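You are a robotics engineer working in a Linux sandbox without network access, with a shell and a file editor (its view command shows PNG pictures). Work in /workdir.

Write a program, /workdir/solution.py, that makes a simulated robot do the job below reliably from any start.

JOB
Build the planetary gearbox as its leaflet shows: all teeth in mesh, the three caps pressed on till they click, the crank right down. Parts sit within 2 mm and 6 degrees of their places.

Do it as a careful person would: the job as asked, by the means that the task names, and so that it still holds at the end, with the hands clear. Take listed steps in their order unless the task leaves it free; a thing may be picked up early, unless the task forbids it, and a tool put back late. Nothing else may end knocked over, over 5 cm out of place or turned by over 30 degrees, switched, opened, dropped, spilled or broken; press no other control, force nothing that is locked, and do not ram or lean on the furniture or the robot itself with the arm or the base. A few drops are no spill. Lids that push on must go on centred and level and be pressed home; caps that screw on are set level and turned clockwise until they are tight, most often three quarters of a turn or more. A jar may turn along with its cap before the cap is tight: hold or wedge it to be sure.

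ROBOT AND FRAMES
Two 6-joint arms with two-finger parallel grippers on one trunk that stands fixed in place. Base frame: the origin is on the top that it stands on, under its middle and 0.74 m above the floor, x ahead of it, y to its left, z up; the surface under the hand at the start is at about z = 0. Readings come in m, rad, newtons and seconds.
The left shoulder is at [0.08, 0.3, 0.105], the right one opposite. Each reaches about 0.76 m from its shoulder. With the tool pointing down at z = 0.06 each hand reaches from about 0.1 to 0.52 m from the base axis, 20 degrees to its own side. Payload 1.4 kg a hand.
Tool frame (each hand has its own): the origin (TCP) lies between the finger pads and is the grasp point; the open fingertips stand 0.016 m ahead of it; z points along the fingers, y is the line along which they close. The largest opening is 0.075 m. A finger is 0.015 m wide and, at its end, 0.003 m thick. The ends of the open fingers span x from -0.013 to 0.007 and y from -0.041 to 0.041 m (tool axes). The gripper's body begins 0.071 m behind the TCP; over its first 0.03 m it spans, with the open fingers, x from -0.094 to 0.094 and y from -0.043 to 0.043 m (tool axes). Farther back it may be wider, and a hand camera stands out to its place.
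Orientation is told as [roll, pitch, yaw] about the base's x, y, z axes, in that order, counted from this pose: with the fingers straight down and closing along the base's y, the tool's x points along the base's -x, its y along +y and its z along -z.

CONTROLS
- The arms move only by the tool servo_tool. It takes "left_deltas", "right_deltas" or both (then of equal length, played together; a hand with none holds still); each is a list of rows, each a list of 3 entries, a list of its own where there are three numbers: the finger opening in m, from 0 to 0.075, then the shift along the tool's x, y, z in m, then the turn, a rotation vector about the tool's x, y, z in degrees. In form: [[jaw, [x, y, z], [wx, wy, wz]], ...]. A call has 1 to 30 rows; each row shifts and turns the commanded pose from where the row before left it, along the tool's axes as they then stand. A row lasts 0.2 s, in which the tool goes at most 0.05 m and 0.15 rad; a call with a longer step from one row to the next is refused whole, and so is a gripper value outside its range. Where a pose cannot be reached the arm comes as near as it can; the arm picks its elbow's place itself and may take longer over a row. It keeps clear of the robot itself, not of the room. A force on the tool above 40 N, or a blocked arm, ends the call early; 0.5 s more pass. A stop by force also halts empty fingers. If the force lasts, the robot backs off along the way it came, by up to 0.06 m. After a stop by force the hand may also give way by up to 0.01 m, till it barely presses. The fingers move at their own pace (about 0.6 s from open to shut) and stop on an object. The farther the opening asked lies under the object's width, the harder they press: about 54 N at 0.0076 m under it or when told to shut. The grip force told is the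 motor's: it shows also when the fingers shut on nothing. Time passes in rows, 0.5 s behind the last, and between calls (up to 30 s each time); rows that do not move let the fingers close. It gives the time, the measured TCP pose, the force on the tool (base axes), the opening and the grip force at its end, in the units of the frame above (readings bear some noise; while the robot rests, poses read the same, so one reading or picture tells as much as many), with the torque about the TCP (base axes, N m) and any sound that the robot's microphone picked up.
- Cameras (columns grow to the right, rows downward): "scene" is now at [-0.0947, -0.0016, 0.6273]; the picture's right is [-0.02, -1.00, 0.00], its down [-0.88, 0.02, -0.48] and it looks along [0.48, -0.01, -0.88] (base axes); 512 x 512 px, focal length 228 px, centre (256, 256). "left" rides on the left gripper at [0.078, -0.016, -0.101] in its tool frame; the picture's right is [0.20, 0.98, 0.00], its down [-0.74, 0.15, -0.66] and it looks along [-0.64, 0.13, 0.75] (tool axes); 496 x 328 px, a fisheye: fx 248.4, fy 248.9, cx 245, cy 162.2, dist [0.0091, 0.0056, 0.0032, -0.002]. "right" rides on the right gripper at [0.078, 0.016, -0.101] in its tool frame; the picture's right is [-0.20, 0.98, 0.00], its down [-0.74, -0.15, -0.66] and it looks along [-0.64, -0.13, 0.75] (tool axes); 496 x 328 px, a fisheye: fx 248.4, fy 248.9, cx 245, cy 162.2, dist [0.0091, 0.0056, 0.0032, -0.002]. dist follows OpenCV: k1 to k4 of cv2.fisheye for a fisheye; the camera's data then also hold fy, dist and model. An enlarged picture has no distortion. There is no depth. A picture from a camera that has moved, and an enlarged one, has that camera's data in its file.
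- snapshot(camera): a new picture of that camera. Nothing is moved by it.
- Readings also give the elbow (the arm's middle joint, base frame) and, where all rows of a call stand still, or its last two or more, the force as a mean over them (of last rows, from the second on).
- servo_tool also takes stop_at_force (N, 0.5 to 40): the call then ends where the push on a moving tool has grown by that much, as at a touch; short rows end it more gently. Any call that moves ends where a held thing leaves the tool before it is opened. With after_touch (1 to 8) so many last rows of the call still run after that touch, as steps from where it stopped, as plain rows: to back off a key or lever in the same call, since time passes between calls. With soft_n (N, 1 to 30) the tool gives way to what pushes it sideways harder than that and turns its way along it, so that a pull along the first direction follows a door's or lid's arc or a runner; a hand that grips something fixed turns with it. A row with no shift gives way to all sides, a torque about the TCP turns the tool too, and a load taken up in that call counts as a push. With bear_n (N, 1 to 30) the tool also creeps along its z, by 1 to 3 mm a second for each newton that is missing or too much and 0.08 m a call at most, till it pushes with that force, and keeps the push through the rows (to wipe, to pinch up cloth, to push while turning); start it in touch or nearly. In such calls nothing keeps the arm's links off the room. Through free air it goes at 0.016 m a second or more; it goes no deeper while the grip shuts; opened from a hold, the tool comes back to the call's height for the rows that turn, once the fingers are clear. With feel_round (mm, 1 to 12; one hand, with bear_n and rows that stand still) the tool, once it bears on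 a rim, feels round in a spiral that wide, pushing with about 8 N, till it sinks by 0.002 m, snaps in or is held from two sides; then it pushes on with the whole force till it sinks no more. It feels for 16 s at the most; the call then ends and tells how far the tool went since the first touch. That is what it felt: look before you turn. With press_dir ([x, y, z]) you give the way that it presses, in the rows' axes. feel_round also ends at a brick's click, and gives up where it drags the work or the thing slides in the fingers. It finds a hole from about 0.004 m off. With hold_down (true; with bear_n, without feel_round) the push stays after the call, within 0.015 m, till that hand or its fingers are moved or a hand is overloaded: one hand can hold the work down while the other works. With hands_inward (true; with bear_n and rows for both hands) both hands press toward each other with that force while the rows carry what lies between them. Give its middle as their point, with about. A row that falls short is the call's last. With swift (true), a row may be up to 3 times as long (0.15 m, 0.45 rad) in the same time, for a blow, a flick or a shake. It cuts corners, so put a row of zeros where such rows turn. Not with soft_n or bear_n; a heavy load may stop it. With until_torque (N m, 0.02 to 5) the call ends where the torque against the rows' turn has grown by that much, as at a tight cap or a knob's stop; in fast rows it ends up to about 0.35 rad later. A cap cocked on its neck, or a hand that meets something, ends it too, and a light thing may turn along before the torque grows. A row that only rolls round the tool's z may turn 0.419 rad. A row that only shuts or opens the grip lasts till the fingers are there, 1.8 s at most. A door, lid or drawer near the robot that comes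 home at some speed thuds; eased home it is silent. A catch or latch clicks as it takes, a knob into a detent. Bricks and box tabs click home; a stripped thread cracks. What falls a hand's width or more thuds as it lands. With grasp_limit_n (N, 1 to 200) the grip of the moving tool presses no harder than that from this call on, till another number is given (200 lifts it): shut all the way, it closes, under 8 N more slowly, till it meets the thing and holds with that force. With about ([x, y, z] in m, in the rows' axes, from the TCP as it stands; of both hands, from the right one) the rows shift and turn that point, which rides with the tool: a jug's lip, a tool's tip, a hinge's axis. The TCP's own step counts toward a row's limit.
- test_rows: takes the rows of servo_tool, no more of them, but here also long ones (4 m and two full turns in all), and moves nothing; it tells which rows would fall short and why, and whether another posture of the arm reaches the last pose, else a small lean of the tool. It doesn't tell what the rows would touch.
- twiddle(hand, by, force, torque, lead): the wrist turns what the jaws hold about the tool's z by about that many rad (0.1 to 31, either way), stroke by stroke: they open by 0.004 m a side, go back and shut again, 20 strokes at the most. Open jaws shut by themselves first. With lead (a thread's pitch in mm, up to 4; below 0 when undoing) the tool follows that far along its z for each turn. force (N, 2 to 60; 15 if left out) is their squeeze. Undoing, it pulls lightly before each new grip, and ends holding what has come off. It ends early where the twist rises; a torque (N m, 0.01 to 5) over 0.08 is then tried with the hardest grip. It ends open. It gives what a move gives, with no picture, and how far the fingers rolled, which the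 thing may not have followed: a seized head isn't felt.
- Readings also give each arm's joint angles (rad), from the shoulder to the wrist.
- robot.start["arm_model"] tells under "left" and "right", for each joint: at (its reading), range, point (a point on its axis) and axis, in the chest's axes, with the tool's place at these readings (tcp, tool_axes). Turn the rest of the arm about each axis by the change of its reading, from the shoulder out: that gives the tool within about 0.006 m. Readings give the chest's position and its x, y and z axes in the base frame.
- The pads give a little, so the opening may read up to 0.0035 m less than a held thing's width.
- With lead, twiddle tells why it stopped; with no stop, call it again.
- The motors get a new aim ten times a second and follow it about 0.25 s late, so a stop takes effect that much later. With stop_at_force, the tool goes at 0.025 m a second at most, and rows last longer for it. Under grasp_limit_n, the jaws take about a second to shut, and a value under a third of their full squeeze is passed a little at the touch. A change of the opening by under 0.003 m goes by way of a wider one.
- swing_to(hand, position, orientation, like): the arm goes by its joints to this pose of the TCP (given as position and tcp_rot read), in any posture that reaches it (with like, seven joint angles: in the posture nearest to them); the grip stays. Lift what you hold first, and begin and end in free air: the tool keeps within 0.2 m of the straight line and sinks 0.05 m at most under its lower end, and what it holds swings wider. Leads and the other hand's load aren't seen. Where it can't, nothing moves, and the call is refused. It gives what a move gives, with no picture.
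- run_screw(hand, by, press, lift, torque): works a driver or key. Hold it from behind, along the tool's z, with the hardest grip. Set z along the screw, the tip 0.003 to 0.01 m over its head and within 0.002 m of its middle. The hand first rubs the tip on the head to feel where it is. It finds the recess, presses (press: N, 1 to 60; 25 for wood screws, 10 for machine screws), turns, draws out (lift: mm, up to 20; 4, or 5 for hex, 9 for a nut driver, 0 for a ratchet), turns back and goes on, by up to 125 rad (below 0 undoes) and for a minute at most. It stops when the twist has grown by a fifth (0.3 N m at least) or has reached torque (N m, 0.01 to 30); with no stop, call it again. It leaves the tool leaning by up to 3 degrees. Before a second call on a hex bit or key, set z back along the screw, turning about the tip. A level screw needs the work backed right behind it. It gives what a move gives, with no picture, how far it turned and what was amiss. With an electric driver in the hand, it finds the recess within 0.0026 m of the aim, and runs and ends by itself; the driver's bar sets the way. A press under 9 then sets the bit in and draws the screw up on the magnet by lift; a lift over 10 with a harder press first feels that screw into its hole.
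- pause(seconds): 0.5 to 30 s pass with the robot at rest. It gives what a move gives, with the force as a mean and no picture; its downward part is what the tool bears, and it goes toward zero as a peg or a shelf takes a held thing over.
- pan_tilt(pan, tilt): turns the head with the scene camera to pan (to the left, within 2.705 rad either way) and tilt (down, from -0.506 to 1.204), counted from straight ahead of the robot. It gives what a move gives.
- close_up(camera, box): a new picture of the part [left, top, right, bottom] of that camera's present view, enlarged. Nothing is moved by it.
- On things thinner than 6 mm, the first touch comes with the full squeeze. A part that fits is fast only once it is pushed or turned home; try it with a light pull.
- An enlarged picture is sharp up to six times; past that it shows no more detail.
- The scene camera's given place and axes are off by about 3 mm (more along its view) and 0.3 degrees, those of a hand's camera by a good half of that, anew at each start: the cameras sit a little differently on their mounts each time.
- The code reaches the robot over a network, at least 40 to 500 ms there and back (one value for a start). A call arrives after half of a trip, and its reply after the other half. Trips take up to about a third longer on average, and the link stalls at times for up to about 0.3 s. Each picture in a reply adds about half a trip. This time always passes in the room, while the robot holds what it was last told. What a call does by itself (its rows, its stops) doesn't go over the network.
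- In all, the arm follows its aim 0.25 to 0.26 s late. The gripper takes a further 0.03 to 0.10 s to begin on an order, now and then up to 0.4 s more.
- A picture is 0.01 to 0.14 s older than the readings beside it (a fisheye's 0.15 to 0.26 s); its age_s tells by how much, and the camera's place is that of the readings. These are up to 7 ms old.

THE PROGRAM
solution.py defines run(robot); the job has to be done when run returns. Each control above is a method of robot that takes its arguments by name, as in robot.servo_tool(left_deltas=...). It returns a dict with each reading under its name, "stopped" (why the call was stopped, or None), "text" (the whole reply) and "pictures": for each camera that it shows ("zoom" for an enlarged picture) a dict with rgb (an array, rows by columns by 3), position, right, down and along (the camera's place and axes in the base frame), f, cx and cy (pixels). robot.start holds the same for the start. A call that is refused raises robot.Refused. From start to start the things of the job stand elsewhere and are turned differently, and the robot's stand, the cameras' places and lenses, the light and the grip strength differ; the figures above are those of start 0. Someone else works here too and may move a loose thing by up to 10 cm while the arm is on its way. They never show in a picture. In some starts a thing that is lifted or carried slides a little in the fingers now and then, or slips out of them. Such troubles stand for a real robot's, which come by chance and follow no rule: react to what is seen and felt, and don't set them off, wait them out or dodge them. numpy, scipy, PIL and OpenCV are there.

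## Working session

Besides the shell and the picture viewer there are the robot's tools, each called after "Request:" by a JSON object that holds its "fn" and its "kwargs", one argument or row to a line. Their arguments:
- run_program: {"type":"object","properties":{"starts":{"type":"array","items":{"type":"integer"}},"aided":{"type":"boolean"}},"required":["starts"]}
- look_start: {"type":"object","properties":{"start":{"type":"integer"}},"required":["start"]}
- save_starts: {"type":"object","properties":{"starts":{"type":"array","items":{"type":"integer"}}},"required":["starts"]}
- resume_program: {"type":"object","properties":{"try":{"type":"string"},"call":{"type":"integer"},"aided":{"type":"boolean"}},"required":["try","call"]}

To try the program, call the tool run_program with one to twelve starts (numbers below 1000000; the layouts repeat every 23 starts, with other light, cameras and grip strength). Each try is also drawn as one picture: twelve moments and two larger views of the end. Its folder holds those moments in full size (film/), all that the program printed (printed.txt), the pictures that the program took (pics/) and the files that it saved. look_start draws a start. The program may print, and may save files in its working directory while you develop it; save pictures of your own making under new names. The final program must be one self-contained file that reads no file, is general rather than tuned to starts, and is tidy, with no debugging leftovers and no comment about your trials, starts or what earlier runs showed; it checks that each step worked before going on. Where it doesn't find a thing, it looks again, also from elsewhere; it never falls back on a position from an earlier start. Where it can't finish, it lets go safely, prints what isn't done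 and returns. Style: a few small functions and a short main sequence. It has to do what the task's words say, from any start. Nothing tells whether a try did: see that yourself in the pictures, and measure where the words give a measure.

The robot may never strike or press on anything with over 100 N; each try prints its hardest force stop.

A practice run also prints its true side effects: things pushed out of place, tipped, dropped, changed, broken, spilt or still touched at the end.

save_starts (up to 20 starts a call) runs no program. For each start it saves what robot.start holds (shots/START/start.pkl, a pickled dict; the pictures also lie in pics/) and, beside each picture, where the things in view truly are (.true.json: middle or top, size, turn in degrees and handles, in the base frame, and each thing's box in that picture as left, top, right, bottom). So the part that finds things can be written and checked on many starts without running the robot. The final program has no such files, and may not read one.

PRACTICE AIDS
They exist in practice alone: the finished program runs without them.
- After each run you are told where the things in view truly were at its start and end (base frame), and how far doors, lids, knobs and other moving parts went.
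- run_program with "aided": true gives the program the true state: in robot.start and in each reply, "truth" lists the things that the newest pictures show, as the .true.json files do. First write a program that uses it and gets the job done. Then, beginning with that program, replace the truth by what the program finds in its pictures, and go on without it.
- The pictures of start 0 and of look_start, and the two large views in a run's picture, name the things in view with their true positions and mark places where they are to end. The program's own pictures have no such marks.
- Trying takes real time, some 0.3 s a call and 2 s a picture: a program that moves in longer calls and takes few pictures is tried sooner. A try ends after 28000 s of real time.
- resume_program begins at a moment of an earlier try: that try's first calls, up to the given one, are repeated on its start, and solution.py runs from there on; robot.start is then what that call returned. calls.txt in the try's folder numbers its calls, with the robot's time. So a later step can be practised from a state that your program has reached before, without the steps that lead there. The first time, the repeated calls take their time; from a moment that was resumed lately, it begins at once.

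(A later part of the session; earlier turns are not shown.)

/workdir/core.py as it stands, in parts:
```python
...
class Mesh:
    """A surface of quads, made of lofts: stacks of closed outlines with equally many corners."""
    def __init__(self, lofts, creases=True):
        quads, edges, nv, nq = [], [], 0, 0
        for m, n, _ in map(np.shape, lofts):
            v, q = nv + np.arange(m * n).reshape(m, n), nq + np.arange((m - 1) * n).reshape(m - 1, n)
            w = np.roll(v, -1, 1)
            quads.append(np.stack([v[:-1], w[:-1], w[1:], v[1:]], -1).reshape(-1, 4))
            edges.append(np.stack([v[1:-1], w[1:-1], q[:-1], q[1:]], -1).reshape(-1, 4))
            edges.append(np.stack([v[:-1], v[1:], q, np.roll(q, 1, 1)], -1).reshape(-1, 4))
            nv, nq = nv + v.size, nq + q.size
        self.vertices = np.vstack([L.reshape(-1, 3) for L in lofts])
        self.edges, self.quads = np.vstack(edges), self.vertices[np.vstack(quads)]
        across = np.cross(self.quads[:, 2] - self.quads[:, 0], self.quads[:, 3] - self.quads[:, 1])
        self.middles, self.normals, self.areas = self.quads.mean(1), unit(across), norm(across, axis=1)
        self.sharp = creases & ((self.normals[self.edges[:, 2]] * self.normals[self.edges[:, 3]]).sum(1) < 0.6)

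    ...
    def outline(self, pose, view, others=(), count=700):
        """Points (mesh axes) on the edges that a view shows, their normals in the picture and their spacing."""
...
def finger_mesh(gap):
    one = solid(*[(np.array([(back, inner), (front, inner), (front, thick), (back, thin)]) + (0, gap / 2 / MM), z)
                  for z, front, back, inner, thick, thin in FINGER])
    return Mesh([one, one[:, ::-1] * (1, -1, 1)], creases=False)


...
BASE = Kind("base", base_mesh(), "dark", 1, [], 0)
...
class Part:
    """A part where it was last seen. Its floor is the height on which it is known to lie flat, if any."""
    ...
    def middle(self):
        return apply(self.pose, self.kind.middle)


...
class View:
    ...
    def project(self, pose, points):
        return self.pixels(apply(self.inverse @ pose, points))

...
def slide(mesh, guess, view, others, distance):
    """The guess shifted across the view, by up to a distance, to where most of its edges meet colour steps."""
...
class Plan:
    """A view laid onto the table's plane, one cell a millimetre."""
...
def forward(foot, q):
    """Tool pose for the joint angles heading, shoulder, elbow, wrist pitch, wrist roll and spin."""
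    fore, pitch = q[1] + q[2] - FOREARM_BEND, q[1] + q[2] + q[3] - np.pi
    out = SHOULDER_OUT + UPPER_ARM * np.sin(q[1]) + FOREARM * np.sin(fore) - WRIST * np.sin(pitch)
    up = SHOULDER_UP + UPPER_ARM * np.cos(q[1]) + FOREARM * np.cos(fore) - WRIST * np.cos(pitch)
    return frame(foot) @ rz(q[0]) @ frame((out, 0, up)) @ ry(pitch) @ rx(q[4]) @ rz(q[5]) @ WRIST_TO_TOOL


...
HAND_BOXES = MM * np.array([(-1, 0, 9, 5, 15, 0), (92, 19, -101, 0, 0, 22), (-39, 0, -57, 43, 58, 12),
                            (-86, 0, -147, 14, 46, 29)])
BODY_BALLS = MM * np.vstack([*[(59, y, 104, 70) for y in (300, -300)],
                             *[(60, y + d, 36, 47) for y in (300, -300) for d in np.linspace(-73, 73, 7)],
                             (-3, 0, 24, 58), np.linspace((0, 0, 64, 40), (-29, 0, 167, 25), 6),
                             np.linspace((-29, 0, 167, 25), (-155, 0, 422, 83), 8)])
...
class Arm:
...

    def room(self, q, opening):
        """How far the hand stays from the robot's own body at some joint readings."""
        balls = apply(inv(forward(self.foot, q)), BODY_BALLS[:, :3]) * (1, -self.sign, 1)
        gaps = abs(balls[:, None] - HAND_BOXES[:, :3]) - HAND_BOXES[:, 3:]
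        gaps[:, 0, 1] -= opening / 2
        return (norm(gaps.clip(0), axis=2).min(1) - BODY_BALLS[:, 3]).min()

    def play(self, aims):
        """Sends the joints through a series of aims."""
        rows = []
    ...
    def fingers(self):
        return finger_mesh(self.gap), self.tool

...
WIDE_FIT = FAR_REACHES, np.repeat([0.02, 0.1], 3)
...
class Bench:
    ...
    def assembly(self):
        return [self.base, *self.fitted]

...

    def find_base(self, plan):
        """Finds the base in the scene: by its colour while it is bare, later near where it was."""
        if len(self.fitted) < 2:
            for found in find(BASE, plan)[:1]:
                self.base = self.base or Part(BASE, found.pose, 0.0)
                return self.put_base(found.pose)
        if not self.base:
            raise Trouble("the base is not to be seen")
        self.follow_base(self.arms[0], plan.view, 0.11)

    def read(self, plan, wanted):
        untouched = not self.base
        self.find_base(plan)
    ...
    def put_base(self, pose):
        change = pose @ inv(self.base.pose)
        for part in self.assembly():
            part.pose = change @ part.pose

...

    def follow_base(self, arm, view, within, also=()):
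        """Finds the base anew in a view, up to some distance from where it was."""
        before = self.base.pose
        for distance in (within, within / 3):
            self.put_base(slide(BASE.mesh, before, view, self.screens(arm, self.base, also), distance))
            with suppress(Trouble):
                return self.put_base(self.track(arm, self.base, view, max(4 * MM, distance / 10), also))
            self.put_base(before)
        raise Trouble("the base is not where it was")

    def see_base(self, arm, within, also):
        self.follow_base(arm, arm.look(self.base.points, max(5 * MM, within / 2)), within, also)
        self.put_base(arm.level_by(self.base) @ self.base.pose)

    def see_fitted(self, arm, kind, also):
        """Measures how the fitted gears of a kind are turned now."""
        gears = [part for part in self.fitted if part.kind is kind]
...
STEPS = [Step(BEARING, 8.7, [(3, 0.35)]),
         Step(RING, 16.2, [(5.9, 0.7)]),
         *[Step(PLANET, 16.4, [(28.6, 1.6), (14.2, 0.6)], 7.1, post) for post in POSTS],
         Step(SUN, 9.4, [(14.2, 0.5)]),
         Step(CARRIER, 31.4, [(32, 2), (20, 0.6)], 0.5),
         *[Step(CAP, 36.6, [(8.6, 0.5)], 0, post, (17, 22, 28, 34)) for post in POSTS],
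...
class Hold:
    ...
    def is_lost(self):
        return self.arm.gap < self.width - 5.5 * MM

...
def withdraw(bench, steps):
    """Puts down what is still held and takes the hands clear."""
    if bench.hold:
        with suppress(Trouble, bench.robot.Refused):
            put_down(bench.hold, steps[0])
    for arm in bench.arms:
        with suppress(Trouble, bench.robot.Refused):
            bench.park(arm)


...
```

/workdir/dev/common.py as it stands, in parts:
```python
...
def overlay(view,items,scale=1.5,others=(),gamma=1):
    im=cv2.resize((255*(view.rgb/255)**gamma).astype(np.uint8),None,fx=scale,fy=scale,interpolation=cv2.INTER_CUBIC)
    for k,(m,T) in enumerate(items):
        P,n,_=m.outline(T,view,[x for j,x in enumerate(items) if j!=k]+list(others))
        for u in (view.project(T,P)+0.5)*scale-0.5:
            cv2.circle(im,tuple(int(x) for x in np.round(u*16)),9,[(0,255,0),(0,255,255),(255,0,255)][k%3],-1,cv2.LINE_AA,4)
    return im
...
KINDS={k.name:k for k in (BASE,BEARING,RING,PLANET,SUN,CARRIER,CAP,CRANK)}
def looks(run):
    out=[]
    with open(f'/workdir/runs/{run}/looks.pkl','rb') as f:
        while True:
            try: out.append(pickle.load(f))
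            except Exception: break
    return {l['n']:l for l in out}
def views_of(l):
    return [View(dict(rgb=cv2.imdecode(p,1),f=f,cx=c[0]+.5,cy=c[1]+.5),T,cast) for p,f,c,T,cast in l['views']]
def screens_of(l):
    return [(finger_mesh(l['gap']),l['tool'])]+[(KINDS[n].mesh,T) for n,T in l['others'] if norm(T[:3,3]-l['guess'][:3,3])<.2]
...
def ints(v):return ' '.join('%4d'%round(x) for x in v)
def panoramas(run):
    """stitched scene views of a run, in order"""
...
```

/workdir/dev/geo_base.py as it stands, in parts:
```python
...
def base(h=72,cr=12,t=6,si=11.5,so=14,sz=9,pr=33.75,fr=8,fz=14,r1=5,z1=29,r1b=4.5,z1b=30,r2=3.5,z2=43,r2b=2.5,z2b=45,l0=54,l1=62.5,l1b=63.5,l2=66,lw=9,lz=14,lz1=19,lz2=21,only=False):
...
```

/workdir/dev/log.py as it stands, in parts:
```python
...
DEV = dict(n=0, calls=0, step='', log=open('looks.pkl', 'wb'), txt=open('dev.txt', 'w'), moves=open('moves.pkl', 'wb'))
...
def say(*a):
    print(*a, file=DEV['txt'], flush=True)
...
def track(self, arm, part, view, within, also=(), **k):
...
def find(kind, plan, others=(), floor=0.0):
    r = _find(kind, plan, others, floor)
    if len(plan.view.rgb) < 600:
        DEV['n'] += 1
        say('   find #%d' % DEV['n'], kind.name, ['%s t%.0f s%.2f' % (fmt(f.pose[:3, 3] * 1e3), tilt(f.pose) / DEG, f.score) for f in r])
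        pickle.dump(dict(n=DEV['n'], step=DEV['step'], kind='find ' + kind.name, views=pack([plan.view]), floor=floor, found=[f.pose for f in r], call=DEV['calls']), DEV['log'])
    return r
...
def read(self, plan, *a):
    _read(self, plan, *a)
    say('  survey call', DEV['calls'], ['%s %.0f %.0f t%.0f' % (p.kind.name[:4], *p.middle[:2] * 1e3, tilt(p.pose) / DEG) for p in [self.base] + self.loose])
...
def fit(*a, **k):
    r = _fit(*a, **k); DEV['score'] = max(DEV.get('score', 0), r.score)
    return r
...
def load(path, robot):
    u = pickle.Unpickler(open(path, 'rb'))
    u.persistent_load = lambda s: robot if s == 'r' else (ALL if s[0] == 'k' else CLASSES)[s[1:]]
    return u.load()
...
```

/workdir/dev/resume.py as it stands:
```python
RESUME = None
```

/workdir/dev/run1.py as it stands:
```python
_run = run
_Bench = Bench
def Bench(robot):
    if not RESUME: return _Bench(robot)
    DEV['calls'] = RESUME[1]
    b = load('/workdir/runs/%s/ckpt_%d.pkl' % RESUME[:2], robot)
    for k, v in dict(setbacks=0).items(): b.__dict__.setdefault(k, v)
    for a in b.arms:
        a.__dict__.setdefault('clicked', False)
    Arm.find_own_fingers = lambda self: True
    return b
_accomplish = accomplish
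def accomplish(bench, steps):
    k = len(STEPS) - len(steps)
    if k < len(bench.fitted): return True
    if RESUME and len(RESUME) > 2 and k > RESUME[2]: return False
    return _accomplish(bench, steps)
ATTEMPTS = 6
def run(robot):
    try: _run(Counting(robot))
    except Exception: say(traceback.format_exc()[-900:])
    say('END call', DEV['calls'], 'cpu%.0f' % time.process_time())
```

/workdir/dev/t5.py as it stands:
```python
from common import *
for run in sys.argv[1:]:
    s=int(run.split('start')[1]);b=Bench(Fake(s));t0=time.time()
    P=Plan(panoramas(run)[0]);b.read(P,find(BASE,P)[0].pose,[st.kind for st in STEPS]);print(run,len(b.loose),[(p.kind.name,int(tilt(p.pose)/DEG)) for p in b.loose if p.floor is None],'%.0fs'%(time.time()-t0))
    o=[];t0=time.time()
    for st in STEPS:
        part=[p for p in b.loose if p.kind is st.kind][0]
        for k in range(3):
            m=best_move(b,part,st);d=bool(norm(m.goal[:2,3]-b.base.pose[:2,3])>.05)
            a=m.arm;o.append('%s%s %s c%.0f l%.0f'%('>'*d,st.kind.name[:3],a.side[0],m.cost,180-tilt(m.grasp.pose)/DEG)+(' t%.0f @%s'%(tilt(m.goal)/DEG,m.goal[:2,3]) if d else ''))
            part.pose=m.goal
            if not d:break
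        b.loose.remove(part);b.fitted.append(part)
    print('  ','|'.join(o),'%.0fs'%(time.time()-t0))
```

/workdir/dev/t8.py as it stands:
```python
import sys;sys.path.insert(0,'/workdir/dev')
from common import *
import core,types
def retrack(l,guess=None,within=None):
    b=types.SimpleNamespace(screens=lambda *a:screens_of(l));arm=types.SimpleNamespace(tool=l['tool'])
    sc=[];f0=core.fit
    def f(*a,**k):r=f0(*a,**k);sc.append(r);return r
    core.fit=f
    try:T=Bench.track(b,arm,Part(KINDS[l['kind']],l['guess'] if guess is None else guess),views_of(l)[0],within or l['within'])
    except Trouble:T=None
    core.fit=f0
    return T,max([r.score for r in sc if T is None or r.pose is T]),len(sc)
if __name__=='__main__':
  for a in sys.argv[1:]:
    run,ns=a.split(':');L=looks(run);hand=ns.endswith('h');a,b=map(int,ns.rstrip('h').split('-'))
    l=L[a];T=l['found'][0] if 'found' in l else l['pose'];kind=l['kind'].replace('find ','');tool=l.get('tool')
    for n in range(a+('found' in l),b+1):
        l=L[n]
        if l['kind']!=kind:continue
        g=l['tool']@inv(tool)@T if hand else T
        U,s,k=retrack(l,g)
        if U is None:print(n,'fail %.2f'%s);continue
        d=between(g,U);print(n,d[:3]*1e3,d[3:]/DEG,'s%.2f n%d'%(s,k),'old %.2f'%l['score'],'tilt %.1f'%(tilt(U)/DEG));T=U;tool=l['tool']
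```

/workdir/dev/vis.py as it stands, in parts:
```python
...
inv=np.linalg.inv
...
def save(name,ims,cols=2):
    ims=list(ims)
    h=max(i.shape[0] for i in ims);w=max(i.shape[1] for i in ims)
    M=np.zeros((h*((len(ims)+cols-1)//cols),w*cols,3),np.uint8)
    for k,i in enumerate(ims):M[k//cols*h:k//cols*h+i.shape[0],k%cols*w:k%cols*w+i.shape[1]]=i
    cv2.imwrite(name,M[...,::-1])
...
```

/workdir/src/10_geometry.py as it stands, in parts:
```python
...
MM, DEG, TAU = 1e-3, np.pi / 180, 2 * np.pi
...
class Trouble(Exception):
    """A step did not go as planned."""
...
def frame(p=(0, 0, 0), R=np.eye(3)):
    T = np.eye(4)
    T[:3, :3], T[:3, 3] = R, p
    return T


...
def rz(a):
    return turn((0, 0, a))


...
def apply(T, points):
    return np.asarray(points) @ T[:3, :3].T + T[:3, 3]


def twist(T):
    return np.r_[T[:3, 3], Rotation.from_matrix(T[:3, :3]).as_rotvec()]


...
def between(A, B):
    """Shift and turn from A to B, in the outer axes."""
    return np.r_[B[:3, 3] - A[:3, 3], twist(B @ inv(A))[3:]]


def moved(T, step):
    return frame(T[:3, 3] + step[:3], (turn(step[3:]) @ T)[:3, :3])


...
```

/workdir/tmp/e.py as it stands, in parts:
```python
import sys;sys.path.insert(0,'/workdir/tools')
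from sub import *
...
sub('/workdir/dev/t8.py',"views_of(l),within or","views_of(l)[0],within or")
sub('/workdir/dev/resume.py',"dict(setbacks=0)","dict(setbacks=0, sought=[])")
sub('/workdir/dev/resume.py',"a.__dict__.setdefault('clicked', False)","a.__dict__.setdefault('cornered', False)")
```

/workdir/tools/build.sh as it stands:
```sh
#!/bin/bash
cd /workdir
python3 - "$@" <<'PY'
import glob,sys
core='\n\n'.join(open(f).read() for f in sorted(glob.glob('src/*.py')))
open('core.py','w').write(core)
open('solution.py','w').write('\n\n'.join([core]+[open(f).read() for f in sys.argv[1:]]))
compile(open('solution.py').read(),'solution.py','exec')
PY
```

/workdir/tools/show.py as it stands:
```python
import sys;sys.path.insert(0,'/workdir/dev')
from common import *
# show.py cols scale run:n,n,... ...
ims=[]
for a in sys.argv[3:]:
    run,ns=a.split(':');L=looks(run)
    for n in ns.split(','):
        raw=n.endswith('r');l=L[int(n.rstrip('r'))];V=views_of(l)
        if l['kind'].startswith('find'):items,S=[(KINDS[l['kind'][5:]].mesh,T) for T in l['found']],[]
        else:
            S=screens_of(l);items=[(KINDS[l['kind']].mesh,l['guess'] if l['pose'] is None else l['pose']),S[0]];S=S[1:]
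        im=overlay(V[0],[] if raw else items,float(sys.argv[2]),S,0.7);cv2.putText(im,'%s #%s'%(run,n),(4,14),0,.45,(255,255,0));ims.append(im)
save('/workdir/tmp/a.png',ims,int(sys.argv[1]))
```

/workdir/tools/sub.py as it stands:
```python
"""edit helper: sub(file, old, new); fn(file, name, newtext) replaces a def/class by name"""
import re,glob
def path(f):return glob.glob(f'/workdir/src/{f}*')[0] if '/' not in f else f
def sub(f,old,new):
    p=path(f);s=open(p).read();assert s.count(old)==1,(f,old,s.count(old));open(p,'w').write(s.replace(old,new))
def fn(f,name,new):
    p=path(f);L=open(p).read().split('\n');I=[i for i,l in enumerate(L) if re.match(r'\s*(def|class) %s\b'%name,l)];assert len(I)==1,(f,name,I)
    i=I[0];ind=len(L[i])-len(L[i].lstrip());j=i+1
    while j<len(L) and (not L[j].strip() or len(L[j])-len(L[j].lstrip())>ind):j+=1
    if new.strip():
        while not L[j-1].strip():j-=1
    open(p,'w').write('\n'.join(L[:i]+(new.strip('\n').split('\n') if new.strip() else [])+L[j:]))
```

```bash
cd /workdir && python - <<'EOF'
import sys;sys.path.insert(0,'/workdir/tools')
from sub import *
sub('/workdir/dev/run1.py',"dict(setbacks=0)","dict(setbacks=0, sought=[])")
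sub('/workdir/dev/run1.py',"a.__dict__.setdefault('clicked', False)","a.__dict__.setdefault('cornered', False)")
sub('90',"    if bench.hold:\n        with","    if bench.hold and not bench.hold.is_lost():\n        with")
sub('/workdir/dev/t5.py',"b.read(P,find(BASE,P)[0].pose,","b.read(P,")
EOF
cat >> dev/log.py <<'EOF'
_survey = Bench.survey
def survey(self, wanted):
    try: return _survey(self, wanted)
    except Trouble as e:
        say('TROUBLE', e, '#0 call %d' % DEV['calls'], '<'.join(f.name for f in traceback.extract_tb(e.__traceback__)[:0:-1]))
        raise
Bench.survey = survey
EOF
tools/build.sh dev/log.py dev/resume.py dev/run1.py
cat >> dev/common.py <<'EOF'
def checkpoint(run,call=None):
    import core
    fs=sorted(glob.glob(f'/workdir/runs/{run}/ckpt_*.pkl'),key=lambda f:int(f.split('_')[-1][:-4]))
    u=pickle.Unpickler(open(fs[-1] if call is None else f'/workdir/runs/{run}/ckpt_{call}.pkl','rb'))
    u.persistent_load=lambda s:None if s=='r' else KINDS[s[1:]] if s[0]=='k' else getattr(core,s[1:])
    b=u.load();b.__dict__.setdefault('sought',[]);return b
EOF
cat > dev/t9.py <<'EOF'
from common import *
rng=np.random.default_rng(0)
for run in sys.argv[1:]:
    P=panoramas(run);tb=find(BASE,Plan(P[0]))[0].pose
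    for k in (-1,-2,-3):
        plan=Plan(P[k]);b=checkpoint(run);t=time.time();n=len(b.fitted)
        try:b.read(plan,[s.kind for s in STEPS[n:]])
        except Trouble as e:print(run,k,e);continue
        print(run,k,n,ints(between(tb,b.base.pose)*[1e3,1e3,1e3,57,57,57]),['%s %d %d'%(p.kind.name[:4],*p.middle[:2]*1e3) for p in b.loose],'%.0fs'%(time.time()-t))
        o=[];T=b.base.pose
        for i in range(4):
            b.put_base(frame(apply(rz(rng.uniform(0,7)),(rng.uniform(.05,.1),0,0)))@T@rz(rng.normal(0,.15)))
            try:b.find_base(plan);o.append(ints(between(T,b.base.pose)[[0,1,5]]*[1e3,1e3,57]))
            except Trouble:o.append('fail')
        print('     ',o)
EOF
cd dev; export OMP_NUM_THREADS=1; (python t9.py 021_start0 021_start10 021_start7 021_start9 021_start11 > ../tmp/o1.txt 2>&1 & python t5.py 021_start{0,1,2,3,4,5,29,7,8,9,10,11} > ../tmp/o2.txt 2>&1; wait; cat ../tmp/o1.txt ../tmp/o2.txt)
```

```text
021_start0 -1 6    2    2    4    0    0    0 ['carr 415 -250', 'cap 406 5', 'cap 354 -17', 'cap 468 28', 'cran 429 -126'] 5s
      ['   0    0    0', '   0    0    0', '   0    0    0', '   0    0    0']
021_start0 -2 6    2    2    4    0    0    0 ['carr 414 -250', 'cap 406 5', 'cap 354 -17', 'cap 467 28', 'cran 427 -125'] 6s
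      ['   0    0    0', '   0    0    0', '  -1    0    0', '   1    0    0']
021_start0 -3 6    2    2    4    0    0    0 ['carr 415 -250', 'cap 354 -17', 'cap 407 5', 'cap 467 28', 'cran 429 -126'] 4s
      ['   0    0    0', '   0    0    0', '   0    0    0', '   0    0    0']
021_start10 -1 6    1    0    0    0    0    0 ['cap 366 25', 'cap 388 106', 'cap 463 29', 'cran 411 -52'] 5s
      ['  -1    0    0', '   0    0    0', '  -1    0    0', '   0    0    0']
021_start10 -2 6    1    0    0    0    0    0 ['cap 388 106', 'cap 366 25', 'cap 463 29', 'cran 410 -52'] 6s
      ['   0    0    0', '  -1    0    0', '  -1    0    0', '   0    0    0']
021_start10 -3 6    1    0    0    0    0    0 ['cap 366 25', 'cap 388 106', 'cap 463 29', 'cran 411 -52'] 3s
      ['   0    0    0', '  -1    0    0', '   0    0    0', '   0    0    0']
021_start7 -1 10    2    3    2    0    0   -3 ['cran 305 -234'] 2s
      ['   0    0    0', '   0    0    0', '   1    0    0', '   1    0    0']
021_start7 -2 10    1    3    2    0    0   -3 ['cran 305 -233'] 2s
      ['   1    0    0', '   1    0    0', '   1    0    0', '   0    0    0']
021_start7 -3 10    1    3    2    0    0   -3 ['cran 304 -233'] 2s
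      ['   2   -1    0', '   0    0    0', '   0    0    0', '   3   -1    0']
021_start9 -1 4    1    2   -3    0    0    1 ['plan 19 97', 'sun  239 -429', 'carr 278 -315', 'cap 207 -14', 'cap 261 -135', 'cap 375 -29', 'cran 315 -178'] 6s
      ['   0    0    0', '   0    0    0', '   0    0    0', '   0    0    0']
021_start9 -2 4    1    2   -3    0    0    1 ['plan 19 97', 'carr 278 -314', 'cap 207 -14', 'cap 253 -132', 'cap 375 -29', 'cran 315 -178'] 6s
      ['   0    0    0', '   0    0    0', '   0    0    0', '   0    0    0']
021_start9 -3 4    1    2   -3    0    0    1 ['plan 19 97', 'carr 279 -315', 'cap 207 -14', 'cap 261 -135', 'cap 375 -29', 'cran 315 -178'] 7s
      ['   0    0    0', '   0    0    0', '   0    0    0', '   0    0    0']
021_start11 -1 9    2   -8    3    0    0  178 ['cap 260 -175', 'cran 406 -236'] 1s
      ['   0    0    0', '   0    0    0', '  10   -3    0', '   0    0    0']
021_start11 -2 9    2   -8    3    0    0  178 ['cap 306 -213', 'cran 407 -237'] 1s
      ['   0    0    0', '   0    0    0', '  13   -4    0', '  41  -11    2']
021_start11 -3 9    2   -8    3    0    0  178 ['cap 260 -175', 'cran 406 -236'] 1s
      ['   0    0    0', '   0    0    0', '   1    0    0', '   0    0    0']
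021_start0 11 [('sun gear', 26)] 12s
   bea r c0 l0|rin l c0 l0|pla l c1 l0|pla l c0 l0|pla l c0 l0|sun r c1 l10|car r c2 l10|cap r c1 l10|cap l c1 l0|cap l c2 l20|cra r c2 l10 3s
021_start1 11 [] 9s
   bea r c0 l0|rin l c0 l0|pla l c1 l10|pla l c0 l0|pla l c0 l0|sun r c0 l0|car r c2 l0|cap r c1 l10|cap l c0 l0|cap r c2 l10|cra l c1 l0 2s
021_start2 11 [] 7s
   bea r c0 l0|rin r c0 l0|pla r c1 l0|pla r c1 l0|pla r c0 l0|sun r c0 l0|car r c1 l0|cap r c1 l0|cap r c0 l0|cap r c2 l0|cra r c1 l0 2s
021_start3 11 [('sun gear', 108)] 6s
   bea r c5 l10|rin r c0 l0|pla r c0 l0|pla r c0 l0|pla r c1 l0|>sun r c5 l105 t108 @[ 0.33 -0.58]|>sun r c8 l75 t29 @[ 0.29 -0.62]|sun r c1 l20|car r c1 l0|cap r c1 l10|cap r c0 l0|cap r c3 l10|cra r c1 l0 6s
021_start4 11 [('sun gear', 107)] 7s
   bea r c0 l0|rin r c0 l0|pla r c1 l0|pla r c0 l0|pla r c4 l10|>sun r c5 l105 t107 @[ 0.29 -0.1 ]|>sun l c8 l70 t28 @[ 0.19 -0.04]|sun r c1 l10|car r c1 l0|cap r c1 l0|cap r c1 l0|cap r c2 l10|cra r c0 l0 8s
021_start5 11 [] 8s
   bea r c0 l0|rin l c0 l0|pla l c0 l0|pla l c1 l0|pla l c0 l0|sun r c0 l0|car r c1 l0|cap l c1 l10|cap r c0 l0|cap l c1 l0|cra l c1 l0 2s
021_start29 11 [] 7s
   bea r c0 l0|rin r c0 l0|pla r c0 l0|pla r c1 l0|pla r c0 l0|sun r c1 l0|car r c1 l0|cap r c1 l10|cap r c0 l0|cap r c1 l0|cra r c2 l10 2s
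021_start7 11 [] 8s
   bea r c0 l0|rin r c0 l0|pla r c1 l0|pla r c0 l0|pla r c1 l0|sun r c1 l0|car r c1 l0|cap r c1 l0|cap r c1 l10|cap r c1 l0|cra r c1 l0 2s
021_start8 11 [] 5s
   bea r c1 l0|rin r c0 l0|pla r c1 l0|pla r c0 l0|pla r c0 l0|sun r c0 l0|car r c1 l0|cap r c2 l0|cap r c1 l0|cap r c2 l10|cra r c2 l10 2s
021_start9 11 [] 8s
   bea r c5 l10|rin l c0 l0|pla l c0 l0|pla l c1 l0|pla r c9 l10|sun r c0 l0|car r c1 l0|cap r c1 l10|cap r c0 l0|cap r c2 l0|cra r c0 l0 2s
021_start10 11 [('sun gear', 108)] 9s
   bea r c0 l0|rin l c0 l0|pla l c0 l0|pla l c1 l0|pla l c0 l0|>sun r c14 l80 t30 @[0.29 0.18]|sun l c1 l10|car r c1 l0|cap r c1 l0|cap l c0 l0|cap l c2 l20|cra r c1 l0 3s
021_start11 11 [] 8s
   bea r c1 l0|rin r c1 l0|pla r c1 l0|pla r c1 l0|pla r c1 l0|sun r c0 l0|car r c1 l0|cap r c1 l0|cap r c1 l0|cap r c2 l0|cra r c1 l0 2s
```

```bash
cd /workdir && python - <<'EOF'
import sys;sys.path.insert(0,'/workdir/tools')
from sub import *
fn('60','find_base','''
    def find_base(self, plan):
        """Finds the base in the scene: by its colour while it is bare, later near where it was."""
        found = [f.pose for f in find(BASE, plan) if f.score > 0.82 or not self.base]
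        if found:
            self.base = self.base or Part(BASE, found[0], 0.0)
            self.put_base(found[0])
        elif self.base:
            self.follow_base(self.arms[0], plan.view, 0.11)
        else:
            raise Trouble("the base is not to be seen")
''')
fn('55','room','''
    def room(self, q, opening):
        """How far hand and forearm stay from the robot's own body at some joint readings."""
        tool, middles, radii = forward(self.foot, q), BODY_BALLS[:, :3], BODY_BALLS[:, 3]
        gaps = abs(apply(inv(tool), middles)[:, None] * (1, -self.sign, 1) - HAND_BOXES[:, :3]) - HAND_BOXES[:, 3:]
        gaps[:, 0, 1] -= opening / 2
        forearm = self.foot + apply(rz(q[0]), (min(0.3, norm(tool[:3, 3] - self.foot)), 0, 0.28))
        return (np.minimum(norm(gaps.clip(0), axis=2).min(1), norm(middles - forearm, axis=1) - 0.03) - radii).min()
''')
EOF
tools/build.sh dev/log.py dev/resume.py dev/run1.py
cat > dev/t12.py <<'EOF'
from common import *
import types,core
rng=np.random.default_rng(0)
for run in sys.argv[1:]:
    L=looks(run);prev=None;o=[];t0=time.time()
    for n,l in L.items():
        if l['kind']!='base' or l['step']==prev or l['pose'] is None:continue
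        prev=l['step'];T=l['pose'];ch=T@inv(l['guess']);r=''
        for i in range(3):
            b=Bench.__new__(Bench);b.base=Part(BASE,T);held=Part(KINDS[l['others'][0][0]],l['others'][0][1]);b.fitted=[Part(KINDS[k],ch@U) for k,U in l['others'][1:]]
            arm=types.SimpleNamespace(tool=l['tool'],fingers=lambda:(finger_mesh(l['gap']),l['tool']))
            b.put_base(moved(T,np.r_[apply(rz(rng.uniform(0,7)),(rng.uniform(.0,.045),0,rng.normal(0,.004))),rng.normal(0,[.02,.02,.05])]))
            try:
                b.follow_base(arm,views_of(l)[0],.05,[held]);d=between(T,b.base.pose)
                r+='.' if norm(d[:3])<.003 and norm(d[3:])<.025 else '[W%d %d %d]'%(n,norm(d[:3])*1e3,norm(d[3:])/DEG)
            except Trouble:r+='F'
        o.append(r)
    print(run,' '.join(o),'%.0fs'%(time.time()-t0),flush=True)
EOF
cd dev; export OMP_NUM_THREADS=1; (python t12.py 021_start{0,1,2,3,4,5} > ../tmp/o1.txt 2>&1 & python t12.py 021_start{29,7,8,9,10,11} > ../tmp/o2.txt 2>&1; wait; cat ../tmp/o1.txt ../tmp/o2.txt)
```

```text
021_start0 ... ... F.. ..[W82 24 3] F.F ... 7s
021_start1 ... ... ... .F. ... ... ..[W134 32 3] .[W154 16 2]. ... 7s
021_start2 ... ..F ... ... F.F ..[W122 2 2] F[W140 30 4]. .FF ... .[W204 15 0]. F[W226 1 5]. 14s
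021_start3 ... .F. F.F ... ... ... .F. .[W166 3 4]. [W189 23 0].[W189 22 3] FFF ... 15s
021_start4 ... ... ... F.. F.. ..F F.F ..F .[W186 16 1]F .[W207 22 3]. .[W225 21 1]. 20s
021_start5 ... ... ..F .F. ..F FF. ... ... F.. .[W214 2 4][W214 2 4] ..F 21s
021_start29 ... ... F.F ... F.. FF. ..F ..[W160 10 5] F[W176 22 2]. .F. F[W217 26 2]F 21s
021_start7 ... ... F.F ... F[W95 3 5]. [W118 21 0].F ... .[W160 21 0]. [W179 36 1].. ..[W199 1 4] FF. 17s
021_start8 ... ... ... ... ... .F. F.F [W168 26 4].[W168 4 9] F.F ..F .FF 15s
021_start9 ... .F. ..F ... 4s
021_start10 F.. ... F.. ... F.. .[W145 5 3]F 9s
021_start11 ... ... ... .F. .F. ... ... ..F ..[W188 0 2] 17s
```

```bash
cd /workdir && python - <<'EOF'
import sys;sys.path.insert(0,'/workdir/tools')
from sub import *
sub('20',"        self.vertices = np.vstack([L.reshape(-1, 3) for L in lofts])","        self.lofts, self.vertices = lofts, np.vstack([L.reshape(-1, 3) for L in lofts])")
fn('60','follow_base','''
    def follow_base(self, arm, view, within, also=()):
        """Finds the base anew in a view, up to some distance from where it was."""
        before = self.base.pose
        whole = Mesh([apply(inv(before) @ part.pose, L) for part in self.assembly() for L in part.kind.mesh.lofts[:VAR[0] if part is not self.base else 99]])
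        screens = [arm.fingers(), *[(part.kind.mesh, part.pose) for part in also]]
        guess = slide(whole, before, view, screens, within)
        if VAR[1]:
            guess = fit(whole, guess, [view], screens, *WIDE_FIT).pose
        self.put_base(guess)
        try:
            self.put_base(self.track(arm, self.base, view, 4 * MM, also))
        except Trouble:
            self.put_base(before)
            raise
''')
sub('/workdir/dev/t12.py',"for run in sys.argv[1:]:","core.VAR=eval(sys.argv[1])\nfor run in sys.argv[2:]:")
EOF
tools/build.sh dev/log.py dev/resume.py dev/run1.py
cd dev; export OMP_NUM_THREADS=1; for v in 0 1; do (python t12.py 99,$v 021_start{2,3,4,5,29,7,8} > ../tmp/o1.txt 2>&1 & python t12.py 1,$v 021_start{2,3,4,5,29,7,8} > ../tmp/o2.txt 2>&1; wait; cat ../tmp/o1.txt;echo;cat ../tmp/o2.txt;echo); done
```

```text
021_start2 ... ... F.F ... F.F FF. ..F ..[W164 3 2] FF. .F. [W226 19 9][W226 8 6][W226 22 11] 15s
021_start3 ... ..F F.. ... FF. F.F ... .F. F.. .[W213 19 6][W213 4 1] FF. 18s
021_start4 ... ... ... ... ... .FF F.F F[W167 0 1]F [W186 8 8].. ... .[W225 23 6]. 16s
021_start5 ... .F. ..F ... ... FF. F.F ... FF. .F. .FF 13s
021_start29 ... ... .F. ... ... ... [W136 18 2].F ..F ..[W176 6 6] ..F ... 12s
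021_start7 ... ... ... .F. .FF .FF FF. F.F [W179 25 4].. .F. ... 15s
021_start8 ... ..F .F. F.. ... ... F.. F.. ... .[W206 12 1]. F[W225 13 4]. 11s

021_start2 ... ... F.F ... F.F FF. ..[W140 12 4] ..[W164 4 3] F[W183 25 0]. .[W204 15 2]. [W226 22 11]F[W226 23 5] 15s
021_start3 ... ..F FF. ... FFF F.F F.. .[W166 19 0]. F.. .[W213 6 2]F FF. 17s
021_start4 ... ... ... ... ... .FF F.F F[W167 0 1]F [W186 11 10].. ... .[W225 6 7]. 15s
021_start5 ... .F. ..F ... ... FF. F.F ... FF. .F. .F. 12s
021_start29 ... ... ... ... ... ... ..F ..F ..F ..F ..[W217 1 3] 9s
021_start7 ... ... ... .F. .FF ... FF. [W160 17 1].F F.. .[W199 18 3]. ... 15s
021_start8 ... ..F .F. F.. ... ... F.. ... ... .F. F[W225 17 3]. 9s

021_start2 ... ... ... ... F.. FF. ..F ... [W183 14 1][W183 32 1]. .F. [W226 16 3][W226 6 3][W226 22 10] 13s
021_start3 ... ... .F. ... F.. ..F ... .F. F.. ... .F. 11s
021_start4 ... ... ... ... ... .FF F.F F.[W167 7 3] ... ... .F. 12s
021_start5 ... .F. ..F ... ... ... F.F ... .F. .[W214 7 12]. .F. 11s
021_start29 ... ... ... ... ... ... F.F ... ..[W176 13 3] ... ... 7s
021_start7 ... ... ... F[W72 3 1]. ... ... FF[W138 5 7] [W160 1 2].. ... .F. ... 16s
021_start8 ... ..F .F. F.. ... ... F.F ... ... ... ... 9s

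021_start2 ... ... ..F ... F.. FF. ..[W140 8 7] ..[W164 3 3] FF. .F. [W226 15 1][W226 22 8][W226 10 6] 14s
021_start3 ... ... F.F ... F.. ..F F.. ... F.[W189 12 2] ... [W233 4 5]F. 12s
021_start4 ... ... ... ... ... .FF F.F F.[W167 6 3] ... ... ... 11s
021_start5 ... .F. ... ... ... ... F.[W140 4 2] ... F.. ... .F. 10s
021_start29 ... ... ... ... ... ... ..F ... ... ..F ... 7s
021_start7 ... ... ... F.F ..F ... FF. ... ... .F. .F. 11s
021_start8 ... ..F ... F.. ... ... [W143 3 3].. ... ... ... [W225 10 5].. 7s
```

```bash
cd /workdir && python - <<'EOF'
import sys;sys.path.insert(0,'/workdir/tools')
from sub import *
fn('30','slide','''
def slide(mesh, guess, view, others, distance, level=False):
    """The guess shifted by up to a distance, across the view or level, to where most of its edges meet colour steps."""
    points, normals, _ = mesh.outline(guess, view, others, 400)
    size = int(len(view.rgb) / max(2.0, view.f * distance / (view.inverse @ guess)[2, 3] / 20))
    small = cv2.resize(view.rgb, (size, size), interpolation=cv2.INTER_AREA)
    slopes = cv2.Sobel(small, -1, 1, 0) + 1j * cv2.Sobel(small, -1, 0, 1)
    grain = np.pad((slopes**2).sum(2) / ((abs(slopes)**2).sum(2) + 60**2), 1)
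    shifts = np.mgrid[-20:21, -20:21].reshape(2, -1).T * distance / 20 @ (frame() if level else view.pose)[:3, :2].T
    uv = view.project(frame(), apply(guess, points) + shifts[:, None])
    u, v = ((uv + 0.5) * size / len(view.rgb) + 1).clip(0, size + 1).astype(int).T
    return frame(shifts[((normals @ (1, -1j))**2 @ grain[v, u]).real.argmax()]) @ guess
''')
sub('60',"slide(whole, before, view, screens, within)","slide(whole, before, view, screens, within, level=True) if VAR[0] else slide(BASE.mesh, before, view, self.screens(arm, self.base, also), within, True)")
EOF
tools/build.sh dev/log.py dev/resume.py dev/run1.py
cd dev; export OMP_NUM_THREADS=1; R=$(echo 021_start{2,3,4,5,29,7,8}); (python t12.py 99,0 $R > ../tmp/o1.txt 2>&1 & python t12.py 0,0 $R > ../tmp/o2.txt 2>&1; wait; cat ../tmp/o1.txt;echo;cat ../tmp/o2.txt;echo);(python t12.py 99,1 $R > ../tmp/o1.txt 2>&1 & python t12.py 1,1 $R > ../tmp/o2.txt 2>&1; wait; cat ../tmp/o1.txt;echo;cat ../tmp/o2.txt;echo)
```

```text
021_start2 ... ... ... ... ... ... ... ... ... ... .F. 4s
021_start3 ... ... ... ... ... ... .F. ... ... ... ... 4s
021_start4 ... ... ... ... ... ... ..F ... ... ... ... 7s
021_start5 ... ... ... ... ... ... ... ... ... ... ... 3s
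021_start29 ... ... ... ... ... ... F.. ... ... ... ... 3s
021_start7 ... ... ... ... ... ... FF. ... ... ... ... 4s
021_start8 ... ... ... ... ... ... F.F ... ... ... ... 4s

021_start2 ... ... ... ... ... ... ... ... ... ... ... 3s
021_start3 ... ... ... ... ... ... ... ... ... ... ... 3s
021_start4 ... ... ... ... ... .F. ... ... ... ... ... 6s
021_start5 ... ... ... ... ... ... ..F ... ... ... ... 4s
021_start29 ... ... ... ... ... ... ... ... ... ... .[W217 6 6]. 4s
021_start7 ... ... ... ... ... ... F.. ... ... ... ... 4s
021_start8 ... ... ... ... ... ... F.. ... ... ... .[W225 4 4]F 5s

021_start2 ... ... ... ... ... ... ..[W140 5 7] ... ... ... .F. 5s
021_start3 ... ... ... ... ... ... .F. ... ... ... ... 5s
021_start4 ... ... ... ... ... ... ..F ... ... ... ... 6s
021_start5 ... ... ... ... ... ... ... ... ... ... ... 4s
021_start29 ... ... ... ... ... ... F.. ... ... ... ... 4s
021_start7 ... ... ... ... ... ... FF. ... ... ... ... 5s
021_start8 ... ... ... ... ... ... F.. ... ... ... ... 4s

021_start2 ... ... ... ... ... ... ..[W140 7 6] ... ... ... ... 4s
021_start3 ... ... ... ... ... ... ... ... ... ... ... 4s
021_start4 ... ... ... ... ... ... [W144 1 2].. ... ... ... ... 7s
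021_start5 ... ... ... ... ... ... ... ... ... ... ... 4s
021_start29 ... ... ... ... ... ... ... ... ... ... ... 4s
021_start7 ... ... ... ... ... ... ... ... ... ... ... 4s
021_start8 ... ... ... ... ... ... ... ... ... ... ... 3s
```

```bash
cd /workdir && python - <<'EOF'
import sys;sys.path.insert(0,'/workdir/tools')
from sub import *
sub('20',"        self.lofts, self.vertices = lofts, np.vstack([L.reshape(-1, 3) for L in lofts])","        self.vertices = np.vstack([L.reshape(-1, 3) for L in lofts])")
fn('60','follow_base','''
    def follow_base(self, arm, view, within, also=()):
        """Finds the base anew in a view, up to some distance from where it was."""
        before = self.base.pose
        for distance in (within, within / 3):
            self.put_base(slide(BASE.mesh, before, view, self.screens(arm, self.base, also), distance, level=True))
            with suppress(Trouble):
                return self.put_base(self.track(arm, self.base, view, max(4 * MM, distance / 10), also))
            self.put_base(before)
        raise Trouble("the base is not where it was")
''')
sub('/workdir/dev/t12.py',"core.VAR=eval(sys.argv[1])\nfor run in sys.argv[2:]:","for run in sys.argv[1:]:")
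EOF
tools/build.sh dev/log.py dev/resume.py dev/run1.py; python tools/show.py 3 1.0 021_start7:138,140,199 021_start8:143,145,225
```

```text
(no output)
```

View /workdir/tmp/a.png

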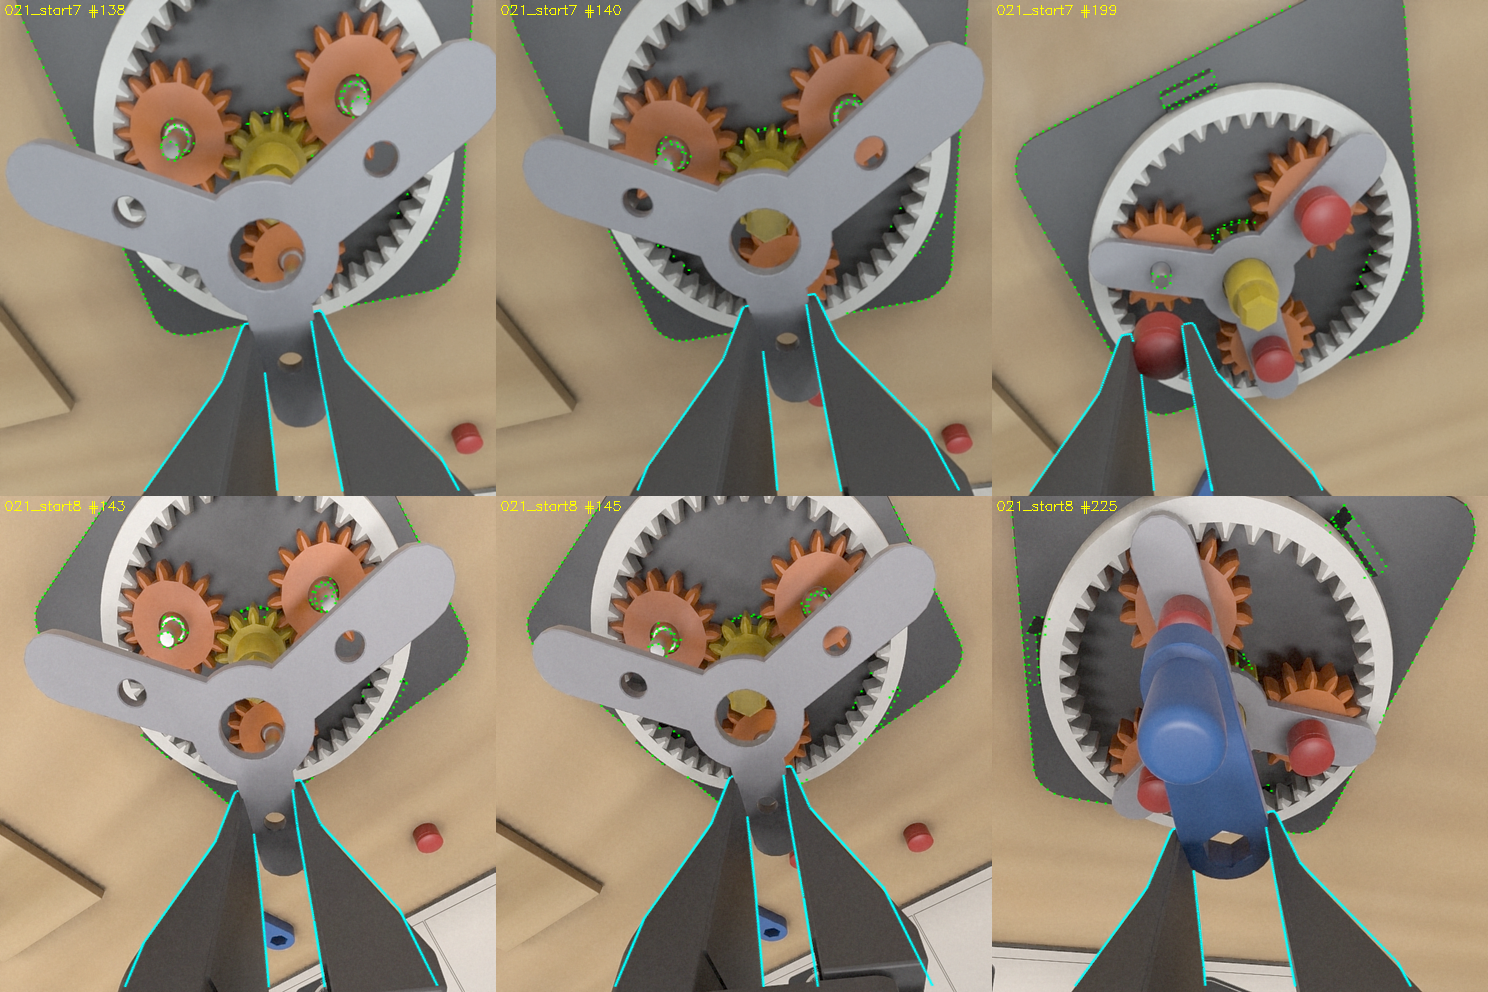

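```bash
cd /workdir && cat > dev/t13.py <<'EOF'
from t8 import *
import collections
S=collections.defaultdict(list)
for run in sys.argv[1:]:
    L=looks(run);o=[]
    for n,l in L.items():
        if l['kind'].startswith('find') or (l['kind']=='base' and n%4):continue
        T,s,k=retrack(l);S[l['kind']].append((s,k))
        if T is None or l['pose'] is None:o.append('#%d %s new:%s old:%s s%.2f'%(n,l['kind'][:4],T is not None,l['pose'] is not None,s));continue
        d=twist(inv(l['pose'])@T)
        if norm(d[:3])>1e-3 or norm(d[3:5])>2*DEG:o.append('#%d %s d%.1f a%.1f s%.2f/%.2f'%(n,l['kind'][:4],norm(d[:3])*1e3,norm(d[3:5])/DEG,s,l['score']))
    print(run,o,flush=True)
for k,v in S.items():v=np.array(v);print(k,len(v),np.percentile(v[:,0],[0,2,10,50]),v[:,1].mean().round(1))
EOF
cd dev; export OMP_NUM_THREADS=1; (python t13.py 021_start{0,1,2,3,4,5} > ../tmp/o1.txt 2>&1 & python t13.py 021_start{29,7,8,9,10,11} > ../tmp/o2.txt 2>&1; wait; cat ../tmp/o1.txt ../tmp/o2.txt)
```

```text
021_start0 []
021_start1 ['#172 cap d1.2 a1.7 s0.66/0.62']
021_start2 ['#93 plan new:False old:False s0.05', '#161 cap d1.2 a0.8 s0.60/0.64', '#200 cap d1.0 a1.7 s0.58/0.58', '#252 cran d1.0 a2.2 s0.60/0.60']
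021_start3 ['#180 cap d1.7 a0.9 s0.67/0.71', '#216 cap d1.3 a0.7 s0.83/0.64']
021_start4 ['#162 cap d1.0 a2.3 s0.62/0.65', '#163 cap d1.2 a2.3 s0.59/0.52', '#164 cap d1.2 a2.6 s0.61/0.57']
021_start5 ['#186 cap d1.2 a1.1 s0.58/0.52', '#209 cap d0.7 a2.0 s0.50/0.54', '#211 cap d0.5 a3.6 s0.48/0.50', '#227 cap d7.3 a2.5 s0.55/0.54']
bearing 63 [0.68 0.68 0.7  0.75] 1.0
base 167 [0.56 0.59 0.63 0.77] 1.6
ring gear 74 [0.61 0.63 0.66 0.72] 1.1
planet gear 236 [0.05 0.52 0.57 0.63] 4.1
sun gear 86 [0.49 0.52 0.57 0.64] 9.2
carrier 61 [0.8  0.8  0.82 0.88] 1.0
cap 178 [0.47 0.55 0.61 0.79] 2.5
crank 66 [0.6  0.6  0.61 0.68] 2.3
021_start29 ['#224 cran d1.5 a1.4 s0.56/0.68']
021_start7 []
021_start8 ['#164 cap d1.3 a0.9 s0.58/0.62', '#215 cap d2.2 a6.6 s0.54/0.74']
021_start9 ['#5 bear d1.1 a3.3 s0.81/0.49']
021_start10 ['#28 base new:False old:False s0.22']
021_start11 ['#163 cap d1.0 a0.2 s0.54/0.60', '#164 cap d1.1 a0.9 s0.55/0.61', '#176 cap d6.6 a12.3 s0.53/0.70', '#184 cap d1.2 a0.1 s0.58/0.64', '#206 cap d1.3 a1.5 s0.66/0.51', '#207 cap d1.5 a1.5 s0.62/0.48', '#208 cap new:True old:False s0.52']
bearing 77 [0.53 0.68 0.72 0.75] 1.2
base 97 [0.22 0.6  0.63 0.72] 1.4
ring gear 67 [0.63 0.64 0.65 0.71] 1.0
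planet gear 236 [0.5  0.52 0.55 0.61] 6.2
sun gear 59 [0.56 0.56 0.59 0.65] 6.8
carrier 57 [0.81 0.81 0.83 0.9 ] 1.0
cap 129 [0.52 0.54 0.6  0.79] 2.6
crank 44 [0.43 0.45 0.56 0.68] 5.0
```

```bash
cd /workdir && cat > dev/t14.py <<'EOF'
from t8 import *
ims=[]
for a in sys.argv[1:]:
    run,ns=a.split(':');L=looks(run)
    for n in map(int,ns.split(',')):
        l=L[n];T,s,k=retrack(l);m=KINDS[l['kind']].mesh;v=views_of(l)[0];S=screens_of(l)
        for U,t in((l['pose'],'old'),(slide(m,l['guess'],v,S,l['within']),'slide'),(T,'new')):
            im=overlay(v,[(m,U)] if U is not None else [],.66,S,.7);cv2.putText(im,'%s %d %s'%(run,n,t),(4,14),0,.45,(255,255,0));ims.append(im)
save('/workdir/tmp/a.png',ims,6)
EOF
cd dev; python t14.py 021_start5:227,211 021_start8:215 021_start11:176 021_start29:224 021_start4:163
```

```text
(no output)
```

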